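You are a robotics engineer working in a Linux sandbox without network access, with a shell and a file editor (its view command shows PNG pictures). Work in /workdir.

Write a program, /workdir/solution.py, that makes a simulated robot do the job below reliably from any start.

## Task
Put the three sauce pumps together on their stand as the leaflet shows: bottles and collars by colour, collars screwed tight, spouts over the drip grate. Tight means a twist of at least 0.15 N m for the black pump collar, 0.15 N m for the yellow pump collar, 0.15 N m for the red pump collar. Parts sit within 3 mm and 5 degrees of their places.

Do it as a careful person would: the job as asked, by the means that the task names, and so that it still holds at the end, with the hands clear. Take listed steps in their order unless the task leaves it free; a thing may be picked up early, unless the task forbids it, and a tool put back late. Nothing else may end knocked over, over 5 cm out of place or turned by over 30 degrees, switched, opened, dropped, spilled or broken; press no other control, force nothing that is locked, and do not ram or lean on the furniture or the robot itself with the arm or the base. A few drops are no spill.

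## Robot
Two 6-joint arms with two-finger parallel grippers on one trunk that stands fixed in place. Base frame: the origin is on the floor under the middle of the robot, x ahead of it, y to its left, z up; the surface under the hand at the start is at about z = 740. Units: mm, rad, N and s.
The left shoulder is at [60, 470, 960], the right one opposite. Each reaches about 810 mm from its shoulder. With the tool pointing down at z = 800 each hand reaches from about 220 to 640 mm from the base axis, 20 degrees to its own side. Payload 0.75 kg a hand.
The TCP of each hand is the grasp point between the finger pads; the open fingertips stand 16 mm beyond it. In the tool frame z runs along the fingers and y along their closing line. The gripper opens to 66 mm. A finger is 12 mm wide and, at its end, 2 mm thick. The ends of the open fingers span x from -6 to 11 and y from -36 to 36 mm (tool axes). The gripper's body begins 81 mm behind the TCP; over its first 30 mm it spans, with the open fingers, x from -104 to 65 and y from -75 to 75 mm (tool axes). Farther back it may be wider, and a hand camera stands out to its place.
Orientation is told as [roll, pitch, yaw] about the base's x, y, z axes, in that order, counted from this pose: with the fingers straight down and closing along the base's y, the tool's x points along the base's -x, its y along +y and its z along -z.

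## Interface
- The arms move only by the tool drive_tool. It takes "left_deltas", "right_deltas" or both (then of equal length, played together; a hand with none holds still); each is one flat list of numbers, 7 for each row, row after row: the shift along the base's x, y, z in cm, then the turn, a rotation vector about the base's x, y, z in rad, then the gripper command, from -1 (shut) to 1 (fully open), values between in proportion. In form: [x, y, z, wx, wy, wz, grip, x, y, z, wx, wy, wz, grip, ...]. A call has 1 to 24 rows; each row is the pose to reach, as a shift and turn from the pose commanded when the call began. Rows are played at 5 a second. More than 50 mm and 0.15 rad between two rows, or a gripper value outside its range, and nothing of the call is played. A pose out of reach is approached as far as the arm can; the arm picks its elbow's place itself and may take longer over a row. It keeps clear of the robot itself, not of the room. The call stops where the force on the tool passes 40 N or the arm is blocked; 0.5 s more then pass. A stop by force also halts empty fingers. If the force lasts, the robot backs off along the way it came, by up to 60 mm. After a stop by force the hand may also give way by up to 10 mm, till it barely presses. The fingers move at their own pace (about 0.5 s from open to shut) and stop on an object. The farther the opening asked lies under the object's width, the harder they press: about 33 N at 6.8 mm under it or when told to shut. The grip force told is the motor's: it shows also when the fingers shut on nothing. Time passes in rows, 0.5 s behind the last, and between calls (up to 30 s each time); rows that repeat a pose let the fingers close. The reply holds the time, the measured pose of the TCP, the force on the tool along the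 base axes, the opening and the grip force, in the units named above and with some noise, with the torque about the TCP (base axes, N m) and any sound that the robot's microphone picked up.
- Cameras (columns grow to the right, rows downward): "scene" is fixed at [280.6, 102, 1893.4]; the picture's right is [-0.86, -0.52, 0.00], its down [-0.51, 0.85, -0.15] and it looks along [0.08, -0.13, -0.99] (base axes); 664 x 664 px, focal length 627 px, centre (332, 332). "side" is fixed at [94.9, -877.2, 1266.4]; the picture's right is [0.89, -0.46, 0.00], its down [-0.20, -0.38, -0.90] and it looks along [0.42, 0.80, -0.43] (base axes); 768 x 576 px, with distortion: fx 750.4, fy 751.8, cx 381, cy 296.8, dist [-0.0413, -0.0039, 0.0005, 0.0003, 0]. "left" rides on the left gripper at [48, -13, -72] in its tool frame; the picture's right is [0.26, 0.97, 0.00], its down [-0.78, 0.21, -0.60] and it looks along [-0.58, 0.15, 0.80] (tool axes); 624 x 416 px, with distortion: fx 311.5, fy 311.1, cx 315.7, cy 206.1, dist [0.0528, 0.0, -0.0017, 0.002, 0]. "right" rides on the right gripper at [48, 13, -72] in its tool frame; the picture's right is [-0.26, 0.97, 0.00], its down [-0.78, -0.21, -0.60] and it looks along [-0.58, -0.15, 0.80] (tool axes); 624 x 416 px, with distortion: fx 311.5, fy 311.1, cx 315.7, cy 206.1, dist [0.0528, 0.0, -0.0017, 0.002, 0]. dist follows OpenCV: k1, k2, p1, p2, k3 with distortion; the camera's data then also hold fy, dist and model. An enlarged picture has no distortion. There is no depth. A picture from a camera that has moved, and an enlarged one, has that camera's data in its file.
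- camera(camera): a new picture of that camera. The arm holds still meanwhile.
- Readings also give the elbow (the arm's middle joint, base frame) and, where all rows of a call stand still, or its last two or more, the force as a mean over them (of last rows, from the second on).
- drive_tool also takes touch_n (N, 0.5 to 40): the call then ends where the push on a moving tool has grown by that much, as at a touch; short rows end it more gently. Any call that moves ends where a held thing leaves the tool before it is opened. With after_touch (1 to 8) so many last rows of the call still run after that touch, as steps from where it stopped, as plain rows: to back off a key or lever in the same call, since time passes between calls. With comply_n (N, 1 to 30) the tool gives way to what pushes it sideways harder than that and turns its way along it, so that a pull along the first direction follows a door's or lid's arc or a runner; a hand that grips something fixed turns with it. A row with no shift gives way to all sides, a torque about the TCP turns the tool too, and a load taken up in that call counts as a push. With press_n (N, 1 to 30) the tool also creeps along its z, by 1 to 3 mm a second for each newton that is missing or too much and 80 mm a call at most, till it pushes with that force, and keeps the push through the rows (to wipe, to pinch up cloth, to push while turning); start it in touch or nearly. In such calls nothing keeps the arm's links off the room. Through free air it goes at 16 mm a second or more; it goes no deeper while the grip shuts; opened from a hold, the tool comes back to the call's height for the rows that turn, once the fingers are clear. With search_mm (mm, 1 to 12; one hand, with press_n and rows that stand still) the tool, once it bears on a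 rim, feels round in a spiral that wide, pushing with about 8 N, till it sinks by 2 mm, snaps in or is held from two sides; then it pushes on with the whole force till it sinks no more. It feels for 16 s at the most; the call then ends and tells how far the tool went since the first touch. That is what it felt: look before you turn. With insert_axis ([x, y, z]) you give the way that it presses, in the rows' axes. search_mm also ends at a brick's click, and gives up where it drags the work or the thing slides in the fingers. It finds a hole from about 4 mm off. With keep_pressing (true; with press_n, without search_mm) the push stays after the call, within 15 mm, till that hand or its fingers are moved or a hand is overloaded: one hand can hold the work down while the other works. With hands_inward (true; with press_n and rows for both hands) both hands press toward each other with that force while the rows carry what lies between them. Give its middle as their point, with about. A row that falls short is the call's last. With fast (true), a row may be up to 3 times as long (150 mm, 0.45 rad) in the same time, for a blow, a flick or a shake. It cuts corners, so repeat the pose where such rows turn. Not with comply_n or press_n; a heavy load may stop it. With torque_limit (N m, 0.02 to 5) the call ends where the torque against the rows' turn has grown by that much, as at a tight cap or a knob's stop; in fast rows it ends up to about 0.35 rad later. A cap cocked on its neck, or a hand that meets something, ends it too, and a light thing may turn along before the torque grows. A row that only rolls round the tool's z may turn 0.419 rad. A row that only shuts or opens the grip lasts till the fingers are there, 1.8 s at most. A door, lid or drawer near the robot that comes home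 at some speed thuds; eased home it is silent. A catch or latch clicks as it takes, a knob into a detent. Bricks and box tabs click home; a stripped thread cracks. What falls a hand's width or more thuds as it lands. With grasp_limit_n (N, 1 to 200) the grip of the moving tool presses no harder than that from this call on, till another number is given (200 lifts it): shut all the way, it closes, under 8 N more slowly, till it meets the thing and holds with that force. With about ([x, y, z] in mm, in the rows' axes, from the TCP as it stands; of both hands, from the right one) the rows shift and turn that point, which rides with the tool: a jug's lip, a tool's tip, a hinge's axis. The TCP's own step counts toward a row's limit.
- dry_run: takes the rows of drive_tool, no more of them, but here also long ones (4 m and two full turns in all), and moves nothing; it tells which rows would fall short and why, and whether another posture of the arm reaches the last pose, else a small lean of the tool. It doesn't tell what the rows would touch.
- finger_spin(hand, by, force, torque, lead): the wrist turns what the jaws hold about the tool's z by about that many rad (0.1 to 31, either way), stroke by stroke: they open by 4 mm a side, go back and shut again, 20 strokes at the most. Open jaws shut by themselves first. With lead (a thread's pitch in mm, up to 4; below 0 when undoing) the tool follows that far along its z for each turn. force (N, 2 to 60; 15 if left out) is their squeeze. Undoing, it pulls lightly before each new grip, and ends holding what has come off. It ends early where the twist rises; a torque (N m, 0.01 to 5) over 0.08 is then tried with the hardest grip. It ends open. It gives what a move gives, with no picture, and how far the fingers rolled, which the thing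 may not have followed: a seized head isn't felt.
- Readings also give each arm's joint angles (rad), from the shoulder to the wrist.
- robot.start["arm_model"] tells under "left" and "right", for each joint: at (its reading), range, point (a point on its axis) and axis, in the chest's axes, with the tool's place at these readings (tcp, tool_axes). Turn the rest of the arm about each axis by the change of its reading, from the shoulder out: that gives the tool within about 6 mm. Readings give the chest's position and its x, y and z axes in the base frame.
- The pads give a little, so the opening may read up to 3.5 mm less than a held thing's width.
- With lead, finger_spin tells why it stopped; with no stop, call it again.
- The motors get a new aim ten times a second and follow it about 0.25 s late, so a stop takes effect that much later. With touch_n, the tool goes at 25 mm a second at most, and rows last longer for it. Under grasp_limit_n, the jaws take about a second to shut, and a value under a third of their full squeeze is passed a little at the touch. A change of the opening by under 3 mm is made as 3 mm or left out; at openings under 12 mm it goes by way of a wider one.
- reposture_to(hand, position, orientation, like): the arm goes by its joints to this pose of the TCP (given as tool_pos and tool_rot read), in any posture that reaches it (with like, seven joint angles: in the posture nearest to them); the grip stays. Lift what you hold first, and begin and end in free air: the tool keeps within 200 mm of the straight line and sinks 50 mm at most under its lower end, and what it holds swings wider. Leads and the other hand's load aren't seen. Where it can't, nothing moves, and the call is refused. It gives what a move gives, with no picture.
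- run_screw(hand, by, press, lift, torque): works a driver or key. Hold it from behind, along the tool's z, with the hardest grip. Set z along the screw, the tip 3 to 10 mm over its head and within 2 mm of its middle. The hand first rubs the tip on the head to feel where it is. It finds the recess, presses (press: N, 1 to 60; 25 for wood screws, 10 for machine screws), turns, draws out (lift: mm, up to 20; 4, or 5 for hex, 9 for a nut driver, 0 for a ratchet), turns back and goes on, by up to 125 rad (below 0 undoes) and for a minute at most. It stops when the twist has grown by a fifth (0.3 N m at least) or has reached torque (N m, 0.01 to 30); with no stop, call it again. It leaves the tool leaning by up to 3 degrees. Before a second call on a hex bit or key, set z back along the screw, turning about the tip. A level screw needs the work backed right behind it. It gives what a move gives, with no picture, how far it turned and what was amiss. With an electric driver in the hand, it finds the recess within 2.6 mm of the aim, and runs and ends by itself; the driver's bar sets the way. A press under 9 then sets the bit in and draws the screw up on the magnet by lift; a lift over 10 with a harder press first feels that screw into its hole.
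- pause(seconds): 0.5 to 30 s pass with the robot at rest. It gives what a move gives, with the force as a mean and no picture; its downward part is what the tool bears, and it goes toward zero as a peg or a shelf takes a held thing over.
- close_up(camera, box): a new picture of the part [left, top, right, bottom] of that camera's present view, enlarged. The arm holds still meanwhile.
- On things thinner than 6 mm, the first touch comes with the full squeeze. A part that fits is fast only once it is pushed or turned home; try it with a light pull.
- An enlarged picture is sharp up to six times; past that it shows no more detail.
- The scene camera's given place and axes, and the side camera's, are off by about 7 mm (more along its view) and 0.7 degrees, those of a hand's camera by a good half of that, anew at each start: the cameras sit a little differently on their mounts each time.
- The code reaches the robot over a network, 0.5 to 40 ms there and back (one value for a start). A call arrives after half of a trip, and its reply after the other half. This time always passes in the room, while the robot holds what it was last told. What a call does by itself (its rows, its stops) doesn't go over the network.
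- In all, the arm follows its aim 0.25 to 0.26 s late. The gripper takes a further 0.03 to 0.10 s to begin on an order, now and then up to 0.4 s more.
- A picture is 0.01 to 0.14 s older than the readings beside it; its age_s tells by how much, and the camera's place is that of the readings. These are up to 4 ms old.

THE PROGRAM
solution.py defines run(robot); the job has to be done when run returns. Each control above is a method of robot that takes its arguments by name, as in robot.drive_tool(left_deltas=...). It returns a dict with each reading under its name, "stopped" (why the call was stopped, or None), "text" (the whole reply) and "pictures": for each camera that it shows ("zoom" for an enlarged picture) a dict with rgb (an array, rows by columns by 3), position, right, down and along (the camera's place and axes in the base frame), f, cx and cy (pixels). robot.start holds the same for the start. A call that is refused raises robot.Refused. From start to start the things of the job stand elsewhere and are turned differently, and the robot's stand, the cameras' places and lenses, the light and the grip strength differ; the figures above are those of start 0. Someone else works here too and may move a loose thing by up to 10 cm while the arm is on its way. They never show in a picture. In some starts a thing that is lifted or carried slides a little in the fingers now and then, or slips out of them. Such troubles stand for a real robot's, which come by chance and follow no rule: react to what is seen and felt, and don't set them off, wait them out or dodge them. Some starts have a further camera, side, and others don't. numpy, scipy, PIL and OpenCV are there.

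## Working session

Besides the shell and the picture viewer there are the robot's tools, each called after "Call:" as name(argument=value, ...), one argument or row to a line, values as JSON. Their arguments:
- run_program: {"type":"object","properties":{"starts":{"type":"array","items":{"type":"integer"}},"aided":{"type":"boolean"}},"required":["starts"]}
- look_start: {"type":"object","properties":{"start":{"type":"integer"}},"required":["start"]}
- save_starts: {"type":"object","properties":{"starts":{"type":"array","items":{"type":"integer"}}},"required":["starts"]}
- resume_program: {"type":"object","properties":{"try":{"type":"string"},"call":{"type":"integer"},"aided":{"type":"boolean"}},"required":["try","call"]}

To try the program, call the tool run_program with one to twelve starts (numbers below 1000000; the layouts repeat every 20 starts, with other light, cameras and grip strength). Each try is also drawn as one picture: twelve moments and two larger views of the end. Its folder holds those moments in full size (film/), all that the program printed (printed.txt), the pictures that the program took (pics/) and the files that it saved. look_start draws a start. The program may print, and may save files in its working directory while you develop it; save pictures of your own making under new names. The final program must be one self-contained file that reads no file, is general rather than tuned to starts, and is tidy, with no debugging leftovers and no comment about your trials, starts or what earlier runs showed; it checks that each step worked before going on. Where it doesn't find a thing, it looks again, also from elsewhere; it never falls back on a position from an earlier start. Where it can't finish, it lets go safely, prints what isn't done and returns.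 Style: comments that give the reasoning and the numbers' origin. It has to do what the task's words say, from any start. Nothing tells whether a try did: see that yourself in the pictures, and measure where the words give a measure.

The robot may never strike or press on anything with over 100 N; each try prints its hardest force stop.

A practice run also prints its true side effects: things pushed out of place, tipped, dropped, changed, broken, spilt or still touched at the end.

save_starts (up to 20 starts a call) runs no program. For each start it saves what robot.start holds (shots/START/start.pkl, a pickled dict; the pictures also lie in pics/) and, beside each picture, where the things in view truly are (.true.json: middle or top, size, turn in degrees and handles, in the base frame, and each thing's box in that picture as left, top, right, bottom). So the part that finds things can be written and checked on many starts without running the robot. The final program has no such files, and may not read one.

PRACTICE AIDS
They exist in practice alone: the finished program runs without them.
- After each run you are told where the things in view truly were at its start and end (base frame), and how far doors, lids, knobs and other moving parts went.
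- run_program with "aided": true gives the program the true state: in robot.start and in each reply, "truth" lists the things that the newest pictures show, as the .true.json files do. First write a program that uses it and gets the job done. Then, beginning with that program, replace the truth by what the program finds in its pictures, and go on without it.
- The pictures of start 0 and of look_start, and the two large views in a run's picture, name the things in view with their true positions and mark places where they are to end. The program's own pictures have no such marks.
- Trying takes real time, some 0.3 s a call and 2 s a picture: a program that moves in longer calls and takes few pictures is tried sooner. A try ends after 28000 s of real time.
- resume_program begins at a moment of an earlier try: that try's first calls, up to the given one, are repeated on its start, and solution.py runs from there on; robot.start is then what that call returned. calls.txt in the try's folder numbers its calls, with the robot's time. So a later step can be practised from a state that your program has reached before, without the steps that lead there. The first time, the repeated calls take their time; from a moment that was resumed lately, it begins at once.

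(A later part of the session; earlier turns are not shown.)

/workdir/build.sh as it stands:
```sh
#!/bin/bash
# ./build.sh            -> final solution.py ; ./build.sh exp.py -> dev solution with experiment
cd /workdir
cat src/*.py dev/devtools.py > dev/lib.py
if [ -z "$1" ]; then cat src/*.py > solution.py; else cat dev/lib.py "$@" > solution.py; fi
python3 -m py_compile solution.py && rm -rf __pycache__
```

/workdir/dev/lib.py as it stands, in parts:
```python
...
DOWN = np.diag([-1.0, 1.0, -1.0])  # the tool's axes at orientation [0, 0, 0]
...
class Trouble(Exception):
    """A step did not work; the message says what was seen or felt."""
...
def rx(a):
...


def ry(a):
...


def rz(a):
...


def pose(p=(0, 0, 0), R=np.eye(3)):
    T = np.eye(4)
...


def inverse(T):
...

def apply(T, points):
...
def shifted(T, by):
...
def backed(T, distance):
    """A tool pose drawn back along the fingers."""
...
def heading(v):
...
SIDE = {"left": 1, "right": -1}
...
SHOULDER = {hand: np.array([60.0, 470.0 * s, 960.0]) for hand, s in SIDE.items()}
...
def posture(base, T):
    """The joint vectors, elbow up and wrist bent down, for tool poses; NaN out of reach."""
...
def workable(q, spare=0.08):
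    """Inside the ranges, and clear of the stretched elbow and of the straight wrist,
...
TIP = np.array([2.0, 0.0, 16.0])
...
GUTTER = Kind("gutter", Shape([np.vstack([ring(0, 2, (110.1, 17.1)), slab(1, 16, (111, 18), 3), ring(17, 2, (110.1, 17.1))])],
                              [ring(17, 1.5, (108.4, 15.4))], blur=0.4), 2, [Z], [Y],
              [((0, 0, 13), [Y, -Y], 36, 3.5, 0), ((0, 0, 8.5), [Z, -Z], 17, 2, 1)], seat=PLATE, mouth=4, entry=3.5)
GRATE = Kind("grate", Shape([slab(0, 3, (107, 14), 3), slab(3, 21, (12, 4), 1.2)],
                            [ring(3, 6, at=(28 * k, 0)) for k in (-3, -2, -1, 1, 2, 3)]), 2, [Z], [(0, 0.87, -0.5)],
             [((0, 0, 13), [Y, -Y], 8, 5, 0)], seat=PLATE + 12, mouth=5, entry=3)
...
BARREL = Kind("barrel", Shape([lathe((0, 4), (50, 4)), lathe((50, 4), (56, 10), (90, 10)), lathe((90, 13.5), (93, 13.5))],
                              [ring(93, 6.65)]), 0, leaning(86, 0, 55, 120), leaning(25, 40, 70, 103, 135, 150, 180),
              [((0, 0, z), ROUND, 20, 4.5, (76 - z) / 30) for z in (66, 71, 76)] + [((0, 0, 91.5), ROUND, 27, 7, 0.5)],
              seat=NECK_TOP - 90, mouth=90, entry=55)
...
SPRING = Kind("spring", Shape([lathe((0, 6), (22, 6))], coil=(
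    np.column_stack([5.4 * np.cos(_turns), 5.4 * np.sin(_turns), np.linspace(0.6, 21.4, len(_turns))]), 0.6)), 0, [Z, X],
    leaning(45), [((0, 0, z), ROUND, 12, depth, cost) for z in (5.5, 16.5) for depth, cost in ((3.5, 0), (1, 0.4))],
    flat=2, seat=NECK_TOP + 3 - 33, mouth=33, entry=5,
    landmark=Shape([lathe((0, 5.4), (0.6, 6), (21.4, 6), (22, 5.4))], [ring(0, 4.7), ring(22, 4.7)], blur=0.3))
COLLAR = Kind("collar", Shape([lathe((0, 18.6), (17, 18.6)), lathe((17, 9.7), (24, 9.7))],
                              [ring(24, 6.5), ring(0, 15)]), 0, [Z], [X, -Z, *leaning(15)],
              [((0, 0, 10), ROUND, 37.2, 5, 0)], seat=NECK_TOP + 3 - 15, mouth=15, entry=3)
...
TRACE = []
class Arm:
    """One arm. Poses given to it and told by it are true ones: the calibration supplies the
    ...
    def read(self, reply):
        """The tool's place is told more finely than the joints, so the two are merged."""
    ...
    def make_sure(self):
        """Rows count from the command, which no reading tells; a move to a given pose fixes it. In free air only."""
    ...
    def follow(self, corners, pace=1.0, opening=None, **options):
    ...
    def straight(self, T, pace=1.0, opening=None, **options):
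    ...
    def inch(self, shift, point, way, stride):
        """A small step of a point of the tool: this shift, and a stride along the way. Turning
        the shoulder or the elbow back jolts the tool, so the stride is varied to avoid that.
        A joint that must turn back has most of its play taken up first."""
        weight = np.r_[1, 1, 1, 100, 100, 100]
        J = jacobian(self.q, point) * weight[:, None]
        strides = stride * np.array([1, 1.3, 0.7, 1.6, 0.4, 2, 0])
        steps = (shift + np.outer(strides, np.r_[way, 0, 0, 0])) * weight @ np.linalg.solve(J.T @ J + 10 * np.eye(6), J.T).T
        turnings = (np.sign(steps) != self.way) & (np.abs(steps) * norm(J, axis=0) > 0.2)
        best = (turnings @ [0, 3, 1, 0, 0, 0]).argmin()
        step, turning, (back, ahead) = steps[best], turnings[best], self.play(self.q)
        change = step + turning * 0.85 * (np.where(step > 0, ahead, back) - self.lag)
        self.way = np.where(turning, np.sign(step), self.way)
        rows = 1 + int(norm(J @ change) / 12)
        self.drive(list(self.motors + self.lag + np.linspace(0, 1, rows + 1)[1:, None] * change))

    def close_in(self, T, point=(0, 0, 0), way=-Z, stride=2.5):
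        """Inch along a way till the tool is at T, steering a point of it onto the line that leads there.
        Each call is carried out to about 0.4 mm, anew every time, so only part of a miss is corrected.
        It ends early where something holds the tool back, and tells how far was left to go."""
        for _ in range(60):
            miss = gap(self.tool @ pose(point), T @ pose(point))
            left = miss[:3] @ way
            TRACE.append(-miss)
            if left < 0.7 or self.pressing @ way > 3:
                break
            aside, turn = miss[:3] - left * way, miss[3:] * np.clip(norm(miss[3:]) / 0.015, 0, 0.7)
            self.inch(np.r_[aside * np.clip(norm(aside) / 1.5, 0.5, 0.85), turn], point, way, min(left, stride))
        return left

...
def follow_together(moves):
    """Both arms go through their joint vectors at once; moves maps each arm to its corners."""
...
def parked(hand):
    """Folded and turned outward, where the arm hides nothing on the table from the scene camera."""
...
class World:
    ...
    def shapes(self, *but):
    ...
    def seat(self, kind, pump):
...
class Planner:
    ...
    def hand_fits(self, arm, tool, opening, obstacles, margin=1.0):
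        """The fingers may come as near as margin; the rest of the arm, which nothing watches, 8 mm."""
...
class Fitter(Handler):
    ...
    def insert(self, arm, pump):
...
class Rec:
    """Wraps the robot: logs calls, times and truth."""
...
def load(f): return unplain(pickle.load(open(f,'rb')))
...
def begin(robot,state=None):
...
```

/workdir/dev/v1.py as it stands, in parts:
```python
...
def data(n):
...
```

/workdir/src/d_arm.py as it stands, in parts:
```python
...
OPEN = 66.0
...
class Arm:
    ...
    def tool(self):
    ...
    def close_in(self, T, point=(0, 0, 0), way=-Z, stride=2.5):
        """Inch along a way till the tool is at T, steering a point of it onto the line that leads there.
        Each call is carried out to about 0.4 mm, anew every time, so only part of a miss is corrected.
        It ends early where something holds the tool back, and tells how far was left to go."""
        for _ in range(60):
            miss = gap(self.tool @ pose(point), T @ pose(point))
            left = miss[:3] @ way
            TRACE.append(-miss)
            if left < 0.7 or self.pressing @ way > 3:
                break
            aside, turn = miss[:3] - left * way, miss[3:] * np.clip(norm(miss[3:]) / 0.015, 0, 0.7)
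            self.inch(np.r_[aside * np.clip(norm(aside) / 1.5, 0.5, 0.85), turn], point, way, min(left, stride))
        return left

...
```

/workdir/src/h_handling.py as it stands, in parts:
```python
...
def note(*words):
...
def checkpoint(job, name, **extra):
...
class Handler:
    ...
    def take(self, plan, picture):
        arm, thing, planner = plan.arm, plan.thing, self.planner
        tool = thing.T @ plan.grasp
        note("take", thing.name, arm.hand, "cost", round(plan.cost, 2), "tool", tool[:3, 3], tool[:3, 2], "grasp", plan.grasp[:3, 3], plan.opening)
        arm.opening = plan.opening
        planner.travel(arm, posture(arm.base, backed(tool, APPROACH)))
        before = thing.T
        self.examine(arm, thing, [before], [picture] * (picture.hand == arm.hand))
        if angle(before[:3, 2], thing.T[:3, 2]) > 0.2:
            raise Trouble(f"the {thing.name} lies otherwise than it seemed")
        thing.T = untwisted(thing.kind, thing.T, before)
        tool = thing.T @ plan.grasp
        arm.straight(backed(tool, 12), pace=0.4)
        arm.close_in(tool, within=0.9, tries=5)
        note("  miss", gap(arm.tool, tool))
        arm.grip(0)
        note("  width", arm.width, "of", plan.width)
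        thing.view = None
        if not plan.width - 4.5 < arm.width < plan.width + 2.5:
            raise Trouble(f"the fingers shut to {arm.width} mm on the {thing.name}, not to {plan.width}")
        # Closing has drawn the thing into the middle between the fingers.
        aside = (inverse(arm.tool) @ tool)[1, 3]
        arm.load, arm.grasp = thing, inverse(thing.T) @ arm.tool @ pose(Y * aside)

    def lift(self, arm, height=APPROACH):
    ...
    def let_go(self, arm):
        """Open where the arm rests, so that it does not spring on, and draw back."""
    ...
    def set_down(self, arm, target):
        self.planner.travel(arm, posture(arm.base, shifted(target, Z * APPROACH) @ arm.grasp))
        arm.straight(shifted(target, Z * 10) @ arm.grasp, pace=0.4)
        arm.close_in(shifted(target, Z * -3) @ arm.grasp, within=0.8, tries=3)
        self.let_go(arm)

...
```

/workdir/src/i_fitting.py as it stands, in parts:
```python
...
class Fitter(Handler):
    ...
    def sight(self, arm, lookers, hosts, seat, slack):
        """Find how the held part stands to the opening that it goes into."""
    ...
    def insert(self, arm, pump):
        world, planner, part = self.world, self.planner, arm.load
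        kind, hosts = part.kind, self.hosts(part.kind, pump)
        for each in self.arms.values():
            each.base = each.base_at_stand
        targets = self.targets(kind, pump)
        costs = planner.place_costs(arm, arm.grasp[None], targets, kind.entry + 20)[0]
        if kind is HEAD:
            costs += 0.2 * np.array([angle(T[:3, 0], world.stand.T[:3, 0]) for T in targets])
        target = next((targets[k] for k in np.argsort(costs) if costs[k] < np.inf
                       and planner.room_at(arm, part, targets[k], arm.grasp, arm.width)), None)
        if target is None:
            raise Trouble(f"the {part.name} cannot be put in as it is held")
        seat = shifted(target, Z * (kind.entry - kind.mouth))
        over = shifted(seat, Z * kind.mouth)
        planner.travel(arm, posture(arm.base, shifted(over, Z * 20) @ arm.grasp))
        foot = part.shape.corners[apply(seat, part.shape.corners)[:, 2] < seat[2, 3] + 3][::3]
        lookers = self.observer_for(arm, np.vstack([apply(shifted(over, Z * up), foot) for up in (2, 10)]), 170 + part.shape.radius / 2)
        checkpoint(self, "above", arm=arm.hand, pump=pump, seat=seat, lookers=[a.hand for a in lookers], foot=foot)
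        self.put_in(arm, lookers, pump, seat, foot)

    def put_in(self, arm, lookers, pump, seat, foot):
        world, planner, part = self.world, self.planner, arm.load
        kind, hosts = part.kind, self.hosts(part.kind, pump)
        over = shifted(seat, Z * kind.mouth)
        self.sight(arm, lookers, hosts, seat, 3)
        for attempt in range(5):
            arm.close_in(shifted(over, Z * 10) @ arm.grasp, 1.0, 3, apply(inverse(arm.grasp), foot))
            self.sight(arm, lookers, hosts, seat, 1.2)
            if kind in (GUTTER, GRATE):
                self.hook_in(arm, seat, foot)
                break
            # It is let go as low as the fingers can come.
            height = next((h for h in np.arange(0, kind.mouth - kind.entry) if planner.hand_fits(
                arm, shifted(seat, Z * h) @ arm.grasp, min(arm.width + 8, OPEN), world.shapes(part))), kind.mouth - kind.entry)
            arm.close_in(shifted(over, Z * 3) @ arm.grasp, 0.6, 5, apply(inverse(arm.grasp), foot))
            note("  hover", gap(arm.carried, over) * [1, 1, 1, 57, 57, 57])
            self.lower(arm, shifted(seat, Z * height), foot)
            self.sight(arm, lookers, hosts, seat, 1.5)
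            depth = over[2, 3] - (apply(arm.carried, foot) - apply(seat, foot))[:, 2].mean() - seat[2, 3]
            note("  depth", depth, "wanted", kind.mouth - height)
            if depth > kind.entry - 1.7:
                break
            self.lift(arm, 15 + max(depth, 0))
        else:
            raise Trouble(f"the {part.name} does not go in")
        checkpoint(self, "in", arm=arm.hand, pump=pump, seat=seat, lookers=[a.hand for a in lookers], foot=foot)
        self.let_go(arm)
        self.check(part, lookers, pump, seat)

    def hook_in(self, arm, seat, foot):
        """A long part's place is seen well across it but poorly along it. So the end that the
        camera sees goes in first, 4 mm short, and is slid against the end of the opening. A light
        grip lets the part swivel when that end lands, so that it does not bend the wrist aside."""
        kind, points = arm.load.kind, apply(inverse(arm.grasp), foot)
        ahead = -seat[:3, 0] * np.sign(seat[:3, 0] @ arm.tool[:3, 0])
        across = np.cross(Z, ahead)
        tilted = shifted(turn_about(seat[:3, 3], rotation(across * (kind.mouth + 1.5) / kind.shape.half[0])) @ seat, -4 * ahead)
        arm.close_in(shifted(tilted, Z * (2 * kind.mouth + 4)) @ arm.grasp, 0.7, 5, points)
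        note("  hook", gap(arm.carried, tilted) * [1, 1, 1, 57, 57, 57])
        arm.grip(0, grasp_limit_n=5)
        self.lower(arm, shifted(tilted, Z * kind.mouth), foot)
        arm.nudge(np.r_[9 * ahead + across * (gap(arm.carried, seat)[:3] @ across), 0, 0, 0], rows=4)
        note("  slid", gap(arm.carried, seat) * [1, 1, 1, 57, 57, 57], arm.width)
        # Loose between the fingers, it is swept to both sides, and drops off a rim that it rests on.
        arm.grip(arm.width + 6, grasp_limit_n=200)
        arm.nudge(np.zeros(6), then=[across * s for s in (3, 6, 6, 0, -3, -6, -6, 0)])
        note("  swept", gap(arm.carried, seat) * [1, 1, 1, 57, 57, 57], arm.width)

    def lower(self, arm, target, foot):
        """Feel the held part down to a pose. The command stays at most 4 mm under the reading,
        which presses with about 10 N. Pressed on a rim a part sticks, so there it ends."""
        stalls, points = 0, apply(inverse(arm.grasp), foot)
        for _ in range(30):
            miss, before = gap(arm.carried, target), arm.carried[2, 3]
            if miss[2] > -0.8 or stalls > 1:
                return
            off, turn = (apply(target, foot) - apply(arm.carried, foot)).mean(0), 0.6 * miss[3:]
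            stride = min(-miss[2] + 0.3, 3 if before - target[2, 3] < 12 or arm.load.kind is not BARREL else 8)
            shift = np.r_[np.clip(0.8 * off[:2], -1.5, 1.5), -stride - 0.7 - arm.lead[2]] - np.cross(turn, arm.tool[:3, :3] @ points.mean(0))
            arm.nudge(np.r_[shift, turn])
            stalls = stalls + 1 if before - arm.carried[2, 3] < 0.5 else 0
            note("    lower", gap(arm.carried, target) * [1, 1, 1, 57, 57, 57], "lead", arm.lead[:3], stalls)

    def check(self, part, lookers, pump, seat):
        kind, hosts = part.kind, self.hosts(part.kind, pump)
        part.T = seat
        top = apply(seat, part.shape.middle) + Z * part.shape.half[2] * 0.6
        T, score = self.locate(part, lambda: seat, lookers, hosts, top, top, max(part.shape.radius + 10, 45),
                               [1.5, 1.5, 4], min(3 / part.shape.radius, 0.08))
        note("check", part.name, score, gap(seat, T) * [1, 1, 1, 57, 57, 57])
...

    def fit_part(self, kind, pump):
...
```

Call:
resume_program(
  try="runs/024_start5",
  call=538,
  aided=true,
)

```text
start 5: the program ran to its end; ended at 772 s after 55 calls; force stops 0; side effects: pumps spring1 is still touched; picture: runs/032_start5/film.png
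truly, at the start (base frame, mm): sauce stand middle [497.0, -22.0, 757.0], turned -91.0 degrees; black sauce bottle middle [651.0, 333.0, 795.0], turned -136.0 degrees; pump barrel middle [605.0, -419.0, 758.0], turned 22.0 degrees; pump spring middle [336.0, -131.0, 751.0], turned 105.0 degrees; pump head middle [494.0, -397.0, 775.0], turned -168.0 degrees; yellow sauce bottle middle [609.0, 223.0, 799.0], turned 4.0 degrees; pump barrel middle [644.0, -335.0, 749.0], turned -2.0 degrees; pump spring middle [502.0, -185.0, 759.0], turned 91.0 degrees; pump head middle [397.0, -405.0, 757.0], turned -82.0 degrees; red sauce bottle middle [558.0, 398.0, 799.0], turned -89.0 degrees; pump barrel middle [641.0, -255.0, 753.0], turned 103.0 degrees; pump spring middle [444.0, -262.0, 759.0], turned -35.0 degrees; pump head middle [362.0, -183.0, 753.0], turned -116.0 degrees; drip gutter middle [404.0, 311.0, 756.0], turned -89.0 degrees; drip grate middle [337.0, 311.0, 758.0], turned -89.0 degrees; black pump collar middle [478.0, 248.0, 760.0], turned -176.0 degrees
truly, at the end (base frame, mm): sauce stand middle [376.0, 21.0, 757.0], turned -93.0 degrees; black sauce bottle middle [410.0, 104.0, 797.0], turned -94.0 degrees; pump barrel middle [409.0, 103.0, 804.0], turned 86.0 degrees; pump spring middle [406.0, 18.0, 829.0], turned 159.0 degrees; pump head middle [492.0, -397.0, 775.0], turned -167.0 degrees; yellow sauce bottle middle [405.0, 19.0, 797.0], turned -3.0 degrees; pump barrel middle [405.0, 19.0, 804.0], turned 8.0 degrees; pump spring middle [402.0, -57.0, 894.0], turned 102.0 degrees; pump head middle [394.0, -406.0, 757.0], turned -82.0 degrees; red sauce bottle middle [399.0, -66.0, 797.0], turned 177.0 degrees; pump barrel middle [400.0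, -65.0, 804.0], turned -158.0 degrees; pump spring middle [409.0, 104.0, 829.0], turned 116.0 degrees; pump head middle [359.0, -183.0, 753.0], turned -117.0 degrees; drip gutter middle [334.0, 22.0, 754.0], turned -93.0 degrees; drip grate middle [334.0, 21.0, 767.0], turned -94.0 degrees; black pump collar middle [478.0, 248.0, 760.0], turned -176.0 degrees
```

```bash
cd /workdir && grep -v register runs/032_start5/log.txt | sed 's/(\[-0.1, 30.1, 89.0\], 253.0, 0), //; s/, (\[-85.1, 27.1, 89.0\], 210.0, 0)//' | cut -c1-500; grep search runs/032_start5/trace.txt | cut -c1-400
```

```text
[542 t698 c1]   locate spring [0.59 0.46] [-0.25 -1.48  1.7   1.58 -2.67  0.04]
[542 t698 c1] sight spring to seat [  0.83   0.97 -50.59  -1.16   2.49   0.36] TRUE [([85.2, 29.0, 138.0], 195.0, 1)]
[551 t705 c1] [[-2.2, -0.9, 14.6], [-0.3, -0.4, 11.5], [0.0, 0.6, 9.2], [-0.2, -0.1, 7.2], [-0.1, -0.1, 7.2], [0.0, -0.1, 7.2], [0.2, -0.4, 6.0], [0.4, -0.8, 5.7], [0.0, 0.9, 3.9], [-0.5, 0.3, 0.6]]
[553 t705 c1]   locate spring [0.57 0.45] [ 0.2   0.2  -0.16  0.52  0.63 -0.01]
[553 t705 c1] sight spring to seat [ -0.71  -1.33 -36.8   -0.43  -0.83  -0.12] TRUE [([83.0, 30.9, 125.0], 195.0, 4)]
[554 t724 c1] after [-1.23 -5.41  6.79 -1.87  1.15  0.39] 10.6 None ['t: 724.2', 'the right tool went since the first touch: [-2.5, 2.9, 0.6]']
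[556 t724 c2]   locate spring [0.54] [-0.22 -0.3  -0.5  -1.16 -0.23 -0.03]
[556 t724 c2] sight spring to seat [  0.38  -2.65 -24.49  -0.81   1.31   0.4 ] TRUE [([1.4, 30.1, 89.0], 252.0, 0), ([79.6, 28.2, 114.0], 194.0, 2), ([-84.6, 28.6, 89.0], 209.0, 0)]
[560 t727 c2]   locate spring [0.58 0.51] [ 0.68  0.12  0.36 -0.02 -1.51 -0.04]
[560 t727 c2] sight spring to seat [ -0.26  -8.94 -54.62  -1.36   3.2    0.34] TRUE [([1.4, 30.1, 89.0], 252.0, 0), ([77.6, 28.1, 143.0], 194.0, 2), ([-84.6, 28.6, 89.0], 209.0, 0)]
[569 t734 c2] [[0.3, 11.0, 18.6], [0.4, 2.4, 20.3], [-1.0, -0.6, 16.9], [0.9, 1.2, 14.2], [1.3, 1.2, 10.5], [0.4, -0.2, 7.3], [-0.2, 0.6, 7.1], [0.2, 0.3, 6.3], [0.3, 0.3, 3.8], [-0.2, -0.3, 0.1]]
[571 t734 c2]   locate spring [0.59 0.44] [-0.48 -0.03 -0.24 -0.05  1.55  0.  ]
[571 t734 c2] sight spring to seat [  0.9    0.98 -36.19  -0.16  -1.52   0.2 ] TRUE [([1.4, 30.1, 89.0], 252.0, 0), ([87.7, 27.6, 124.0], 194.0, 5), ([-84.6, 28.6, 89.0], 209.0, 0)]
[572 t752 c2] after [-0.38  5.51  7.11 -1.1  -0.76 -0.33] 10.6 None ['t: 752.3', 'the right tool went since the first touch: [0.2, -4.8, 0.8]']
[574 t752 c3]   locate spring [0.45 0.55] [ 0.46  0.46 -1.07  2.27 -3.27 -0.06]
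[574 t752 c3] sight spring to seat [ -0.26   1.77 -25.22  -3.4    2.47  -0.25] TRUE [([1.4, 30.1, 89.0], 252.0, 0), ([91.6, 28.8, 114.0], 195.0, 3), ([-84.6, 28.6, 89.0], 209.0, 0)]
[578 t755 c3]   locate spring [0.59 0.5 ] [0.07 0.92 1.63 3.52 1.91 0.24]
[578 t755 c3] sight spring to seat [ -1.42   6.18 -53.57  -6.73   0.71  -0.1 ] TRUE [([1.4, 30.1, 89.0], 252.0, 0), ([92.6, 29.9, 142.0], 195.0, 4), ([-84.6, 28.6, 89.0], 209.0, 0)]
[584 t760 c3] [[3.4, -7.0, 17.6], [1.1, -1.4, 17.9], [0.2, -0.3, 15.6], [-0.3, 0.0, 12.8], [0.0, 0.3, 12.5], [0.5, 0.6, 10.8], [0.5, 0.6, 8.5]]
[586 t760 c3]   locate spring [0.57 0.53] [ 0.47  0.09 -0.8  -1.35 -0.58 -0.  ]
[586 t760 c3] sight spring to seat [  1.98  -2.8  -44.12   1.3    0.65  -0.07] TRUE [([1.4, 30.1, 89.0], 252.0, 0), ([82.8, 25.4, 132.0], 195.0, 3), ([-84.6, 28.6, 89.0], 209.0, 0)]
[587 t769 c3] after [-1.64 -5.91  7.47  0.89  1.27 -0.12] 10.6 stopped in row 2 (right hand): it sank and bears again, or is held from two sides; the commanded pose is now the measured one ['t: 769.3', 'the right tool went since the first touch: [2.6, 3.3, -8.3]', 'stopped in row 2 (right hand): it sank and bears again, or is held from two sides; the commanded pose is now the measured one']
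[589 t769 c4]   locate spring [0.49 0.44] [ 1.99  2.51 -2.26 -0.23  2.15 -0.04]
[589 t769 c4] sight spring to seat [ -2.88  -9.29 -22.57   1.03  -0.93  -0.06] TRUE [([1.4, 30.1, 89.0], 252.0, 0), ([79.6, 28.2, 122.0], 195.0, 0), ([-84.6, 28.6, 89.0], 209.0, 0)]
[593 t772 c4]   locate spring [0.53 0.19] [-0.48 -1.33  2.57  0.17 -0.56  0.  ]
[593 t772 c4] sight spring to seat [ -5.2  -10.71 -58.03   0.04   0.44  -0.05] TRUE [([1.4, 30.1, 89.0], 252.0, 0), ([76.5, 30.0, 154.0], 195.0, 1), ([-84.6, 28.6, 89.0], 209.0, 0)]
#554 t724.2 drive_tool {'right_deltas': 2, 'press_n': 6, 'search_mm': 4, 'insert_axis': [0, 0, -1]} r:[404.0, -63.9, 868.0] F[8.5, 7.8, 14.3] w10.6  ['the right tool went since the first touch: [-2.5, 2.9, 0.6]']
#572 t752.3 drive_tool {'right_deltas': 2, 'press_n': 6, 'search_mm': 4, 'insert_axis': [0, 0, -1]} r:[403.9, -75.4, 868.2] F[15.9, 20.6, 10.6] w10.6  ['the right tool went since the first touch: [0.2, -4.8, 0.8]']
#587 t769.3 drive_tool {'right_deltas': 2, 'press_n': 6, 'search_mm': 4, 'insert_axis': [0, 0, -1]} r:[404.3, -61.3, 868.1] F[7.0, 7.4, 2.9] w10.6 stopped in row 2 (right hand): it sank and bears again, or is held from two sides; the commanded pose is now the measured one ['the right tool went since the first touch: [2.6, 3.3, -8.3]', 'stopped in row 2 (right hand): it sank and bears again, or is 
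```

```bash
cd /workdir && python3 - <<'E'
p='src/d_arm.py'; s=open(p).read()
s=s.replace("[1, 1.3, 0.7, 1.6, 0.4, 2, 0])","[1, 1.3, 0.7, 1.6, 2])")
s=s.replace("TRACE.append(-miss)","TRACE.append(np.r_[-miss, self.q, self.lag, self.way, self.pressing @ way])")
open(p,'w').write(s)
E
cat > dev/e11.py <<'E'
def _run(robot):
    robot=Rec(robot); A={h:Arm(robot,h) for h in SIDE}; rng=np.random.default_rng(0)
    follow_together({a:[parked(h)] for h,a in A.items()})
    h='right'; a=A[h]; a.make_sure(); ends=[]; out=[]
    for p,tilt,az,yaw,pt in (((400,-60,880),0.0,0,0.8,(0,0,25)),((400,20,940),0.6,0,0,(-10,0,20)),((420,50,950),1.3,0.8,0,(-75,0,10)),((330,-350,930),0,0,0,(0,0,0)),((680,-300,930),0.5,0,0.5,(0,0,0)),((400,-60,900),0.35,0,0.8,(0,0,25))):
        p=np.array(p,float); r=heading(p-SHOULDER[h]); T=pose(p,rz(r+az)@ry(-tilt)@rz(yaw)@DOWN); pt=np.array([pt],float)
        assert workable(posture(a.base,T)) and workable(posture(a.base,shifted(T,Z*40)))
        a.follow([posture(a.base,shifted(T,Z*40))])
        for rep in range(4):
            a.straight(shifted(T,Z*30+np.r_[rng.normal(size=2)*4,0]),pace=.4); a.straight(shifted(T,Z*12+np.r_[rng.normal(size=2)*1.5,0]),pace=.4)
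            TRACE.clear(); a.close_in(shifted(T,Z*-4),pt[0],stride=2)
            out.append((tilt,r,np.array(TRACE))); pickle.dump(out,open('data.pkl','wb'))
def run(robot):
    try: _run(robot)
    except Exception as e: print(repr(e))
E
./build.sh dev/e11.py; cat > dev/an40.py <<'E'
import sys; sys.path.insert(0,'dev')
from lib import *
out=pickle.load(open(f'runs/{sys.argv[1]}/data.pkl','rb'))
for i,(tilt,r,tr) in enumerate(out):
    R=rz(r)
    if len(sys.argv)>2:
        if str(i) not in sys.argv[2:]: continue
        print(i,tilt,tr[0,6:12])
        for k,v in enumerate(tr): print((v[:3]@R).round(1),'dq',((v[6:12]-tr[max(k-1,0),6:12])*1000).round(0),'lag',(v[12:18]*1000).round(0),v[18:24].astype(int),round(v[24],1))
    else: print(i,tilt,' '.join('(%.1f %.1f %.1f)'%tuple(v[:3]@R) for v in tr),'P%.1f'%tr[:,24].max())
    if i%4==3 and len(sys.argv)==2:
        e=np.vstack([t[-4:,:3]@R for _,_,t in out[i-3:i+1]]); print('   rms',np.sqrt((e**2).mean(0))[:2])
E
```

```text
(no output)
```

Call:
run_program(
  starts=[5],
  aided=true,
)

```text
start 5: the program ran to its end; ended at 234 s after 242 calls; force stops 0; side effects: none; picture: runs/033_start5/film.png
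truly, at the start (base frame, mm): sauce stand middle [497.0, -22.0, 757.0], turned -91.0 degrees; black sauce bottle middle [651.0, 333.0, 795.0], turned -136.0 degrees; pump barrel middle [605.0, -419.0, 758.0], turned 22.0 degrees; pump spring middle [336.0, -131.0, 751.0], turned 105.0 degrees; pump head middle [494.0, -397.0, 775.0], turned -168.0 degrees; yellow sauce bottle middle [609.0, 223.0, 799.0], turned 4.0 degrees; pump barrel middle [644.0, -335.0, 749.0], turned -2.0 degrees; pump spring middle [502.0, -185.0, 759.0], turned 91.0 degrees; pump head middle [397.0, -405.0, 757.0], turned -82.0 degrees; red sauce bottle middle [558.0, 398.0, 799.0], turned -89.0 degrees; pump barrel middle [641.0, -255.0, 753.0], turned 103.0 degrees; pump spring middle [444.0, -262.0, 759.0], turned -35.0 degrees; pump head middle [362.0, -183.0, 753.0], turned -116.0 degrees; drip gutter middle [404.0, 311.0, 756.0], turned -89.0 degrees; drip grate middle [337.0, 311.0, 758.0], turned -89.0 degrees; black pump collar middle [478.0, 248.0, 760.0], turned -176.0 degrees
truly, at the end (base frame, mm): sauce stand middle [497.0, -22.0, 757.0], turned -91.0 degrees; black sauce bottle middle [651.0, 333.0, 795.0], turned -136.0 degrees; pump barrel middle [605.0, -419.0, 758.0], turned 22.0 degrees; pump spring middle [336.0, -131.0, 751.0], turned 105.0 degrees; pump head middle [494.0, -397.0, 775.0], turned -168.0 degrees; yellow sauce bottle middle [609.0, 223.0, 799.0], turned 4.0 degrees; pump barrel middle [644.0, -335.0, 749.0], turned -2.0 degrees; pump spring middle [502.0, -185.0, 759.0], turned 91.0 degrees; pump head middle [397.0, -405.0, 757.0], turned -82.0 degrees; red sauce bottle middle [558.0, 398.0, 799.0], turned -89.0 degrees; pump barrel middle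 [641.0, -255.0, 753.0], turned 103.0 degrees; pump spring middle [444.0, -262.0, 759.0], turned -35.0 degrees; pump head middle [362.0, -183.0, 753.0], turned -116.0 degrees; drip gutter middle [404.0, 311.0, 756.0], turned -89.0 degrees; drip grate middle [337.0, 311.0, 758.0], turned -89.0 degrees; black pump collar middle [478.0, 248.0, 760.0], turned -176.0 degrees
```

```bash
cd /workdir && python3 dev/an40.py 033_start5 | cut -c1-240; python3 dev/an40.py 033_start5 0 1 17
```

```text
0 0.0 (1.1 -0.3 16.2) (-0.9 -0.7 9.8) (-1.6 -0.0 7.1) (-0.8 0.2 2.7) (1.4 0.4 2.7) (0.9 -1.0 -0.9) P0.5
1 0.0 (2.8 0.4 15.5) (0.4 -1.5 9.6) (0.1 -1.6 7.8) (-0.7 -0.4 6.1) (-0.3 1.3 3.6) (-1.0 1.2 0.0) P1.4
2 0.0 (0.5 0.6 16.5) (1.6 0.7 13.7) (1.3 1.0 13.2) (1.1 0.7 12.4) (-0.2 -0.5 9.7) (-1.1 -0.9 6.8) (-0.5 0.5 5.5) (-0.3 0.7 3.4) (0.5 0.4 1.5) (0.1 0.4 -0.1) P1.9
3 0.0 (-0.5 1.4 18.4) (0.3 0.2 15.3) (1.1 0.1 15.1) (0.3 -0.3 12.2) (1.2 -0.6 10.1) (0.3 -0.3 8.2) (-0.0 0.3 6.9) (-0.3 0.5 4.6) (-0.0 0.7 3.0) (-0.1 0.4 1.6) (0.3 -0.0 -0.3) P2.9
   rms [0.73 0.75]
4 0.6 (0.6 2.5 16.4) (1.2 2.2 14.3) (0.1 -0.8 10.1) (-0.1 -0.6 7.8) (0.1 0.6 6.4) (-0.3 0.6 3.9) (-0.1 0.5 1.9) (-0.5 0.3 -0.8) P2.2
5 0.6 (0.5 -0.2 20.0) (-0.6 -0.1 18.4) (0.5 -0.7 17.1) (0.2 -0.6 15.3) (0.2 1.8 13.0) (-0.9 0.4 10.9) (-0.4 0.4 7.6) (-0.2 0.4 6.9) (0.5 0.3 5.5) (0.3 -1.0 3.3) (-0.2 0.7 1.2) (-0.2 0.7 -0.2) P1.8
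6 0.6 (-1.2 0.7 20.2) (-1.4 -0.3 19.2) (-0.1 -0.5 16.6) (-0.3 -0.3 14.8) (0.0 -0.4 13.1) (0.2 -0.3 11.7) (0.3 0.0 9.9) (0.2 0.3 8.6) (0.0 0.5 6.6) (0.3 0.5 4.5) (0.3 0.6 2.2) (-0.2 0.7 -0.2) P0.8
7 0.6 (-1.6 2.2 16.0) (-0.7 1.3 10.3) (0.7 0.3 10.2) (0.1 -0.1 7.3) (0.4 -0.3 6.4) (0.9 -0.2 4.2) (0.7 -0.6 1.8) (-0.8 0.1 -1.5) P1.5
   rms [0.45 0.56]
8 1.3 (0.8 0.2 12.9) (0.3 -0.2 10.9) (-0.8 -0.3 9.3) (-0.1 -0.5 5.5) (0.5 -0.7 1.0) (0.3 -0.6 1.3) (0.3 0.8 1.5) (0.4 1.0 -0.4) P0.5
9 1.3 (2.7 0.3 14.0) (1.6 0.0 11.0) (0.2 -0.6 6.5) (0.0 -0.5 5.6) (-0.2 -0.4 4.2) (-0.1 -0.6 1.5) (-0.1 0.1 -3.7) P0.8
10 1.3 (1.7 -0.8 14.1) (0.8 -0.2 11.8) (-0.0 -0.1 9.7) (0.4 0.1 6.4) (0.4 -0.1 4.8) (-0.1 -0.1 4.0) (-0.1 0.1 0.9) (0.1 0.2 0.1) P1.0
11 1.3 (3.8 -0.0 14.4) (1.7 -0.4 9.8) (0.8 -0.1 9.6) (-0.2 -0.8 9.1) (-0.3 -0.6 7.4) (-0.0 -0.7 6.0) (-0.4 -0.0 3.3) (-0.4 0.9 2.7) (0.0 1.5 -2.1) P0.1
   rms [0.27 0.65]
12 0 (0.5 -1.2 14.3) (0.3 1.0 13.7) (-0.7 0.9 11.1) (-0.4 -0.2 9.8) (0.4 -0.5 7.9) (-0.3 -0.3 5.3) (0.7 0.0 3.7) (0.2 0.4 0.8) (0.0 0.5 0.2) P0.9
13 0 (-1.2 2.5 16.5) (-0.3 -0.1 14.1) (-0.6 -0.3 12.0) (-0.8 0.2 8.2) (0.5 1.0 7.0) (0.1 0.5 5.4) (0.3 0.7 4.1) (0.1 0.3 2.2) (0.4 0.0 0.8) (-0.5 -0.1 -0.6) P2.1
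14 0 (-2.0 -0.3 16.3) (-1.1 -0.3 13.1) (0.1 0.1 11.1) (0.9 0.3 9.3) (-0.2 0.2 6.8) (-0.1 -0.2 4.5) (-0.4 -0.4 2.8) (0.4 -0.4 1.1) (-0.0 -0.3 0.5) P0.9
15 0 (2.7 -2.8 16.9) (1.1 0.2 12.8) (0.0 0.3 9.3) (-0.3 0.1 7.9) (-0.5 0.4 5.6) (0.3 0.1 3.7) (0.2 0.1 1.9) (0.2 0.7 0.5) P1.1
   rms [0.33 0.37]
16 0.5 (2.3 1.4 15.5) (-0.0 0.5 8.8) (0.2 0.4 8.0) (-0.3 -0.0 6.0) (0.2 -0.1 4.6) (0.4 0.8 4.2) (0.9 0.7 4.1) (-0.1 0.1 -0.3) P0.9
17 0.5 (0.3 0.6 15.5) (0.2 0.7 13.5) (-0.5 0.9 10.3) (-0.1 0.9 8.7) (0.3 -0.3 4.1) (-0.5 -0.5 0.0) P2.4
18 0.5 (1.9 -3.3 17.3) (0.0 0.1 11.6) (-0.3 0.3 11.2) (-0.3 0.6 9.7) (-0.3 0.8 8.6) (0.1 0.6 8.7) (0.7 -0.6 6.9) (0.7 -0.6 4.3) (-0.2 0.4 1.1) (-0.3 0.8 0.9) (-0.5 0.4 0.2) P1.3
19 0.5 (0.2 4.2 14.0) (-0.2 1.2 11.3) (0.4 -0.0 9.5) (-0.7 -0.2 5.5) (0.2 -0.1 4.8) (0.7 -0.3 3.9) (-0.0 0.3 0.6) P2.0
   rms [0.47 0.53]
20 0.35 (-1.0 -0.4 15.9) (-1.4 -0.7 11.1) (1.2 0.2 10.9) (0.8 -0.2 8.8) (-0.8 -0.3 6.0) (-1.1 -0.4 3.9) (0.5 -0.2 1.5) (0.6 -0.4 0.4) P1.2
21 0.35 (1.9 1.4 15.7) (-0.3 1.4 10.4) (-0.3 0.3 8.1) (0.6 0.0 5.9) (0.0 -0.1 3.8) (-1.1 -0.1 1.6) (-0.2 -0.5 -0.1) P2.3
22 0.35 (2.3 3.0 15.4) (-0.0 -0.1 11.0) (-0.2 -0.4 8.7) (-0.5 -0.2 7.3) (0.6 -0.1 5.6) (0.6 0.1 3.7) (0.4 0.3 2.6) (-0.4 0.6 0.7) (-0.5 0.6 -0.5) P2.1
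23 0.35 (3.9 -0.1 18.7) (0.8 -0.1 15.7) (0.1 0.1 14.0) (-0.1 0.9 12.6) (-0.2 0.2 10.4) (-0.1 -0.1 8.9) (-0.3 0.2 6.6) (0.9 0.1 5.1) (0.5 0.0 4.0) (-0.9 -0.1 1.2) (-0.5 0.1 -0.9) P1.3
   rms [0.66 0.31]
0 0.0 [ 0.88  0.7   1.06 -0.    1.37 -0.8 ]
[ 1.1 -0.3 16.2] dq [0. 0. 0. 0. 0. 0.] lag [-5. -5.  1.  1. -4. -5.] [ 0  1  1  0 -1  0] 0.4
[-0.9 -0.7  9.8] dq [ -0.  -1.  23.  -1. -20.  -0.] lag [-4. -5. -8.  2.  2. -5.] [ 0  1  1  0 -1  0] -0.0
[-1.6 -0.   7.1] dq [ 0.  4.  2.  3. -1. -5.] lag [  3.  -4. -10.  -1.  -2.   0.] [ 1  1  1  0 -1  0] 0.5
[-0.8  0.2  2.7] dq [-0.  9. -1.  1. -7. -2.] lag [ 3. -7. -9. -3. -4.  4.] [ 1  1  1  0 -1  0] 0.0
[1.4 0.4 2.7] dq [ 1.  1. -1. -1. -8.  3.] lag [ 3. -7.  1. -3. -9.  4.] [ 1  1  1 -1 -1  1] 0.4
[ 0.9 -1.  -0.9] dq [ -1.  -1.  13.  -5. -15.   6.] lag [ -2. -44.  -0.   2.  -3.  -2.] [-1 -1  1 -1 -1  1] 0.0
1 0.0 [ 0.88  0.71  1.05  0.    1.38 -0.8 ]
[ 2.8  0.4 15.5] dq [0. 0. 0. 0. 0. 0.] lag [-4. -9.  5. -3. -7. -3.] [ 0  1  1  0 -1  0] 1.4
[ 0.4 -1.5  9.6] dq [ -3.  -2.  23.  -1. -18.  -5.] lag [ -1. -49.   4.  -2.  -2.   2.] [-1 -1  1  0 -1  0] 0.6
[ 0.1 -1.6  7.8] dq [ 0. -1.  8. -1. -8.  2.] lag [  5. -49.   4.  -0.  -3.   4.] [ 1 -1  1  0 -1  1] 0.8
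[-0.7 -0.4  6.1] dq [ 2. -0.  6.  1. -4.  2.] lag [  5. -49.   2.  -1.  -4.   4.] [ 1 -1  1  0 -1  1] 0.5
[-0.3  1.3  3.6] dq [  3.  -0.   9.  -0. -13.   3.] lag [ 2. -9. -3. -1.  3.  2.] [ 1  1  1  0 -1  1] -0.0
[-1.   1.2  0. ] dq [ 0.  7.  0. -1. -0.  2.] lag [ -4. -13.  -2.  -0.  -1.  -6.] [-1  1  1  0 -1 -1] 0.0
17 0.5 [ 0.27  0.75  0.89 -0.    1.   -0.5 ]
[ 0.3  0.6 15.5] dq [0. 0. 0. 0. 0. 0.] lag [ 4. -7.  0. -2. -5.  7.] [ 1  1  1 -1 -1  1] 0.0
[ 0.2  0.7 13.5] dq [ 1.  2.  2. -2. -2.  6.] lag [ -3.  -9.   5.   0. -10.   1.] [-1  1  1 -1 -1  1] 1.6
[-0.5  0.9 10.3] dq [ 0.  0. 10.  1. -7. -1.] lag [ -4. -10.   5.   0. -13.   0.] [-1  1  1 -1 -1  1] 1.2
[-0.1  0.9  8.7] dq [-0.  2.  3.  1. -6. -0.] lag [ -5. -11.   9.   0. -16.  -1.] [-1  1  1 -1 -1  1] 2.4
[ 0.3 -0.3  4.1] dq [ -1.   2.  12.  -2. -17.  -2.] lag [ -5. -13.   4.   3.  -9.  -1.] [-1  1  1 -1 -1  1] 1.3
[-0.5 -0.5  0. ] dq [ -1.  -2.  17.   4. -15.  -2.] lag [ -3. -12.  -5.  -1.  -1.   1.] [-1  1  1 -1 -1  1] 0.0
```

```bash
cd /workdir && python3 - <<'E'
p='src/d_arm.py'; s=open(p).read()
s=s.replace("self.pressing @ way > 3:","self.pressing @ way > 3.5:")
open(p,'w').write(s)
p='src/h_handling.py'; s=open(p).read()
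s=s.replace('''        arm.straight(backed(tool, 12), pace=0.4)
        arm.close_in(tool, within=0.9, tries=5)
''','''        arm.straight(backed(tool, 14), pace=0.4)
        arm.close_in(tool, TIP, tool[:3, 2], stride=3)
''')
s=s.replace('''        arm.close_in(shifted(target, Z * -3) @ arm.grasp, within=0.8, tries=3)
''','''        arm.close_in(shifted(target, Z * -4) @ arm.grasp, stride=3)
''')
open(p,'w').write(s)
p='src/i_fitting.py'; s=open(p).read()
a=s.index('    def put_in(self'); b=s.index('    def hook_in(self')
s=s[:a]+'''    def put_in(self, arm, lookers, pump, seat, foot):
        world, planner, part = self.world, self.planner, arm.load
        kind, hosts = part.kind, self.hosts(part.kind, pump)
        over = shifted(seat, Z * kind.mouth)
        for attempt in range(8):
            self.sight(arm, lookers, hosts, seat, 3 if attempt == 0 else 2)
            arm.close_in(shifted(over, Z * 12) @ arm.grasp, apply(inverse(arm.grasp), foot.mean(0)), stride=4)
            self.sight(arm, lookers, hosts, seat, 1.2)
            if kind in (GUTTER, GRATE):
                self.hook_in(arm, seat, foot)
                break
            # It is let go as low as the fingers can come.
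            height = next((h for h in np.arange(0, kind.mouth - kind.entry) if planner.hand_fits(
                arm, shifted(seat, Z * h) @ arm.grasp, min(arm.width + 8, OPEN), world.shapes(part))), kind.mouth - kind.entry)
            TRACE.clear()
            left = arm.close_in(shifted(seat, Z * height) @ arm.grasp, apply(inverse(arm.grasp), foot.mean(0)), stride=5 if kind is BARREL else 2)
            note("  down", left, [(*(t[:3] + Z * (height - kind.mouth)).round(1).tolist(), round(float(t[-1]))) for t in TRACE])
            self.sight(arm, lookers, hosts, seat, 1.5)
            depth = over[2, 3] - (apply(arm.carried, foot) - apply(seat, foot))[:, 2].mean() - seat[2, 3]
            note("  depth", depth, "wanted", kind.mouth - height)
            if depth > kind.entry - 1.7:
                break
            self.lift(arm, 22 + max(depth, 0))
        else:
            raise Trouble(f"the {part.name} does not go in")
        checkpoint(self, "in", arm=arm.hand, pump=pump, seat=seat, lookers=[a.hand for a in lookers], foot=foot)
        self.let_go(arm)
        self.check(part, lookers, pump, seat)

'''+s[b:]
s=s.replace('''        kind, points = arm.load.kind, apply(inverse(arm.grasp), foot)
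''','''        kind = arm.load.kind
''')
s=s.replace('''        arm.close_in(shifted(tilted, Z * (2 * kind.mouth + 4)) @ arm.grasp, 0.7, 5, points)
''','''        arm.close_in(shifted(tilted, Z * (2 * kind.mouth + 3)) @ arm.grasp, stride=1.5)
''')
s=s.replace("self.lower(arm, shifted(tilted, Z * kind.mouth), foot)","arm.close_in(shifted(tilted, Z * kind.mouth) @ arm.grasp, stride=2)")
s=s.replace("arm.close_in(shifted(over, Z * 12) @ arm.grasp","arm.close_in(shifted(over, Z * (16 if kind in (GUTTER, GRATE) else 12)) @ arm.grasp")
a=s.index('    def lower(self'); b=s.index('    def check(self')
s=s[:a]+s[b:]
open(p,'w').write(s)
E
grep -n "foot" src/i_fitting.py
```

```text
113:        foot = part.shape.corners[apply(seat, part.shape.corners)[:, 2] < seat[2, 3] + 3][::3]
114:        lookers = self.observer_for(arm, np.vstack([apply(shifted(over, Z * up), foot) for up in (2, 10)]), 170 + part.shape.radius / 2)
115:        checkpoint(self, "above", arm=arm.hand, pump=pump, seat=seat, lookers=[a.hand for a in lookers], foot=foot)
116:        self.put_in(arm, lookers, pump, seat, foot)
118:    def put_in(self, arm, lookers, pump, seat, foot):
124:            arm.close_in(shifted(over, Z * (16 if kind in (GUTTER, GRATE) else 12)) @ arm.grasp, apply(inverse(arm.grasp), foot.mean(0)), stride=4)
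127:                self.hook_in(arm, seat, foot)
133:            left = arm.close_in(shifted(seat, Z * height) @ arm.grasp, apply(inverse(arm.grasp), foot.mean(0)), stride=5 if kind is BARREL else 2)
136:            depth = over[2, 3] - (apply(arm.carried, foot) - apply(seat, foot))[:, 2].mean() - seat[2, 3]
143:        checkpoint(self, "in", arm=arm.hand, pump=pump, seat=seat, lookers=[a.hand for a in lookers], foot=foot)
147:    def hook_in(self, arm, seat, foot):
```

```bash
cd /workdir && python3 - <<'E'
p='src/i_fitting.py'; s=open(p).read()
s=s.replace('''        seat = shifted(target, Z * (kind.entry - kind.mouth))
''','''        if target[2, 2] < 0:  # a spring's ends are alike, so the lower one is called its foot
            flip = pose(2 * part.shape.middle, rx(np.pi))
            target, arm.grasp = target @ flip, flip @ arm.grasp
        seat = shifted(target, Z * (kind.entry - kind.mouth))
''')
s=s.replace("part.shape.corners[apply(seat, part.shape.corners)[:, 2] < seat[2, 3] + 3][::3]","part.shape.corners[part.shape.corners[:, 2] < 3][::3]")
open(p,'w').write(s)
E
cat > dev/e13.py <<'E'
def _run(robot):
    job,e=begin(robot,'/workdir/runs/024_start5/state/0524_spring-yellow.pkl'); A=job.arms; robot=job.robot
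    for kind,pump in ((SPRING,'red'),(COLLAR,'black'),(COLLAR,'yellow'),(COLLAR,'red')):
        job.fit_part(kind,pump); checkpoint(job,f'{kind.name}-{pump}')
def run(robot):
    try: _run(robot)
    except Exception as e:
        import traceback; note(traceback.format_exc())
E
./build.sh dev/e13.py
```

```text
(no output)
```

Call:
resume_program(
  try="runs/024_start5",
  call=524,
  aided=true,
)

```text
start 5: the program ran to its end; ended at 871 s after 180 calls; force stops 0; side effects: none; picture: runs/034_start5/film.png
truly, at the start (base frame, mm): sauce stand middle [497.0, -22.0, 757.0], turned -91.0 degrees; black sauce bottle middle [651.0, 333.0, 795.0], turned -136.0 degrees; pump barrel middle [605.0, -419.0, 758.0], turned 22.0 degrees; pump spring middle [336.0, -131.0, 751.0], turned 105.0 degrees; pump head middle [494.0, -397.0, 775.0], turned -168.0 degrees; yellow sauce bottle middle [609.0, 223.0, 799.0], turned 4.0 degrees; pump barrel middle [644.0, -335.0, 749.0], turned -2.0 degrees; pump spring middle [502.0, -185.0, 759.0], turned 91.0 degrees; pump head middle [397.0, -405.0, 757.0], turned -82.0 degrees; red sauce bottle middle [558.0, 398.0, 799.0], turned -89.0 degrees; pump barrel middle [641.0, -255.0, 753.0], turned 103.0 degrees; pump spring middle [444.0, -262.0, 759.0], turned -35.0 degrees; pump head middle [362.0, -183.0, 753.0], turned -116.0 degrees; drip gutter middle [404.0, 311.0, 756.0], turned -89.0 degrees; drip grate middle [337.0, 311.0, 758.0], turned -89.0 degrees; black pump collar middle [478.0, 248.0, 760.0], turned -176.0 degrees
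truly, at the end (base frame, mm): sauce stand middle [376.0, 20.0, 757.0], turned -94.0 degrees; black sauce bottle middle [409.0, 103.0, 797.0], turned -94.0 degrees; pump barrel middle [409.0, 102.0, 804.0], turned 84.0 degrees; pump spring middle [405.0, 19.0, 829.0], turned 159.0 degrees; pump head middle [492.0, -397.0, 775.0], turned -168.0 degrees; yellow sauce bottle middle [405.0, 18.0, 797.0], turned -4.0 degrees; pump barrel middle [404.0, 19.0, 804.0], turned 8.0 degrees; pump spring middle [401.0, -68.0, 829.0], turned 88.0 degrees; pump head middle [395.0, -405.0, 757.0], turned -82.0 degrees; red sauce bottle middle [400.0, -67.0, 797.0], turned 176.0 degrees; pump barrel middle [400.0, -67.0, 804.0], turned -151.0 degrees; pump spring middle [409.0, 102.0, 829.0], turned 114.0 degrees; pump head middle [360.0, -183.0, 753.0], turned -117.0 degrees; drip gutter middle [334.0, 22.0, 754.0], turned -94.0 degrees; drip grate middle [334.0, 21.0, 767.0], turned -94.0 degrees; black pump collar middle [409.0, 103.0, 855.0], turned 168.0 degrees
```

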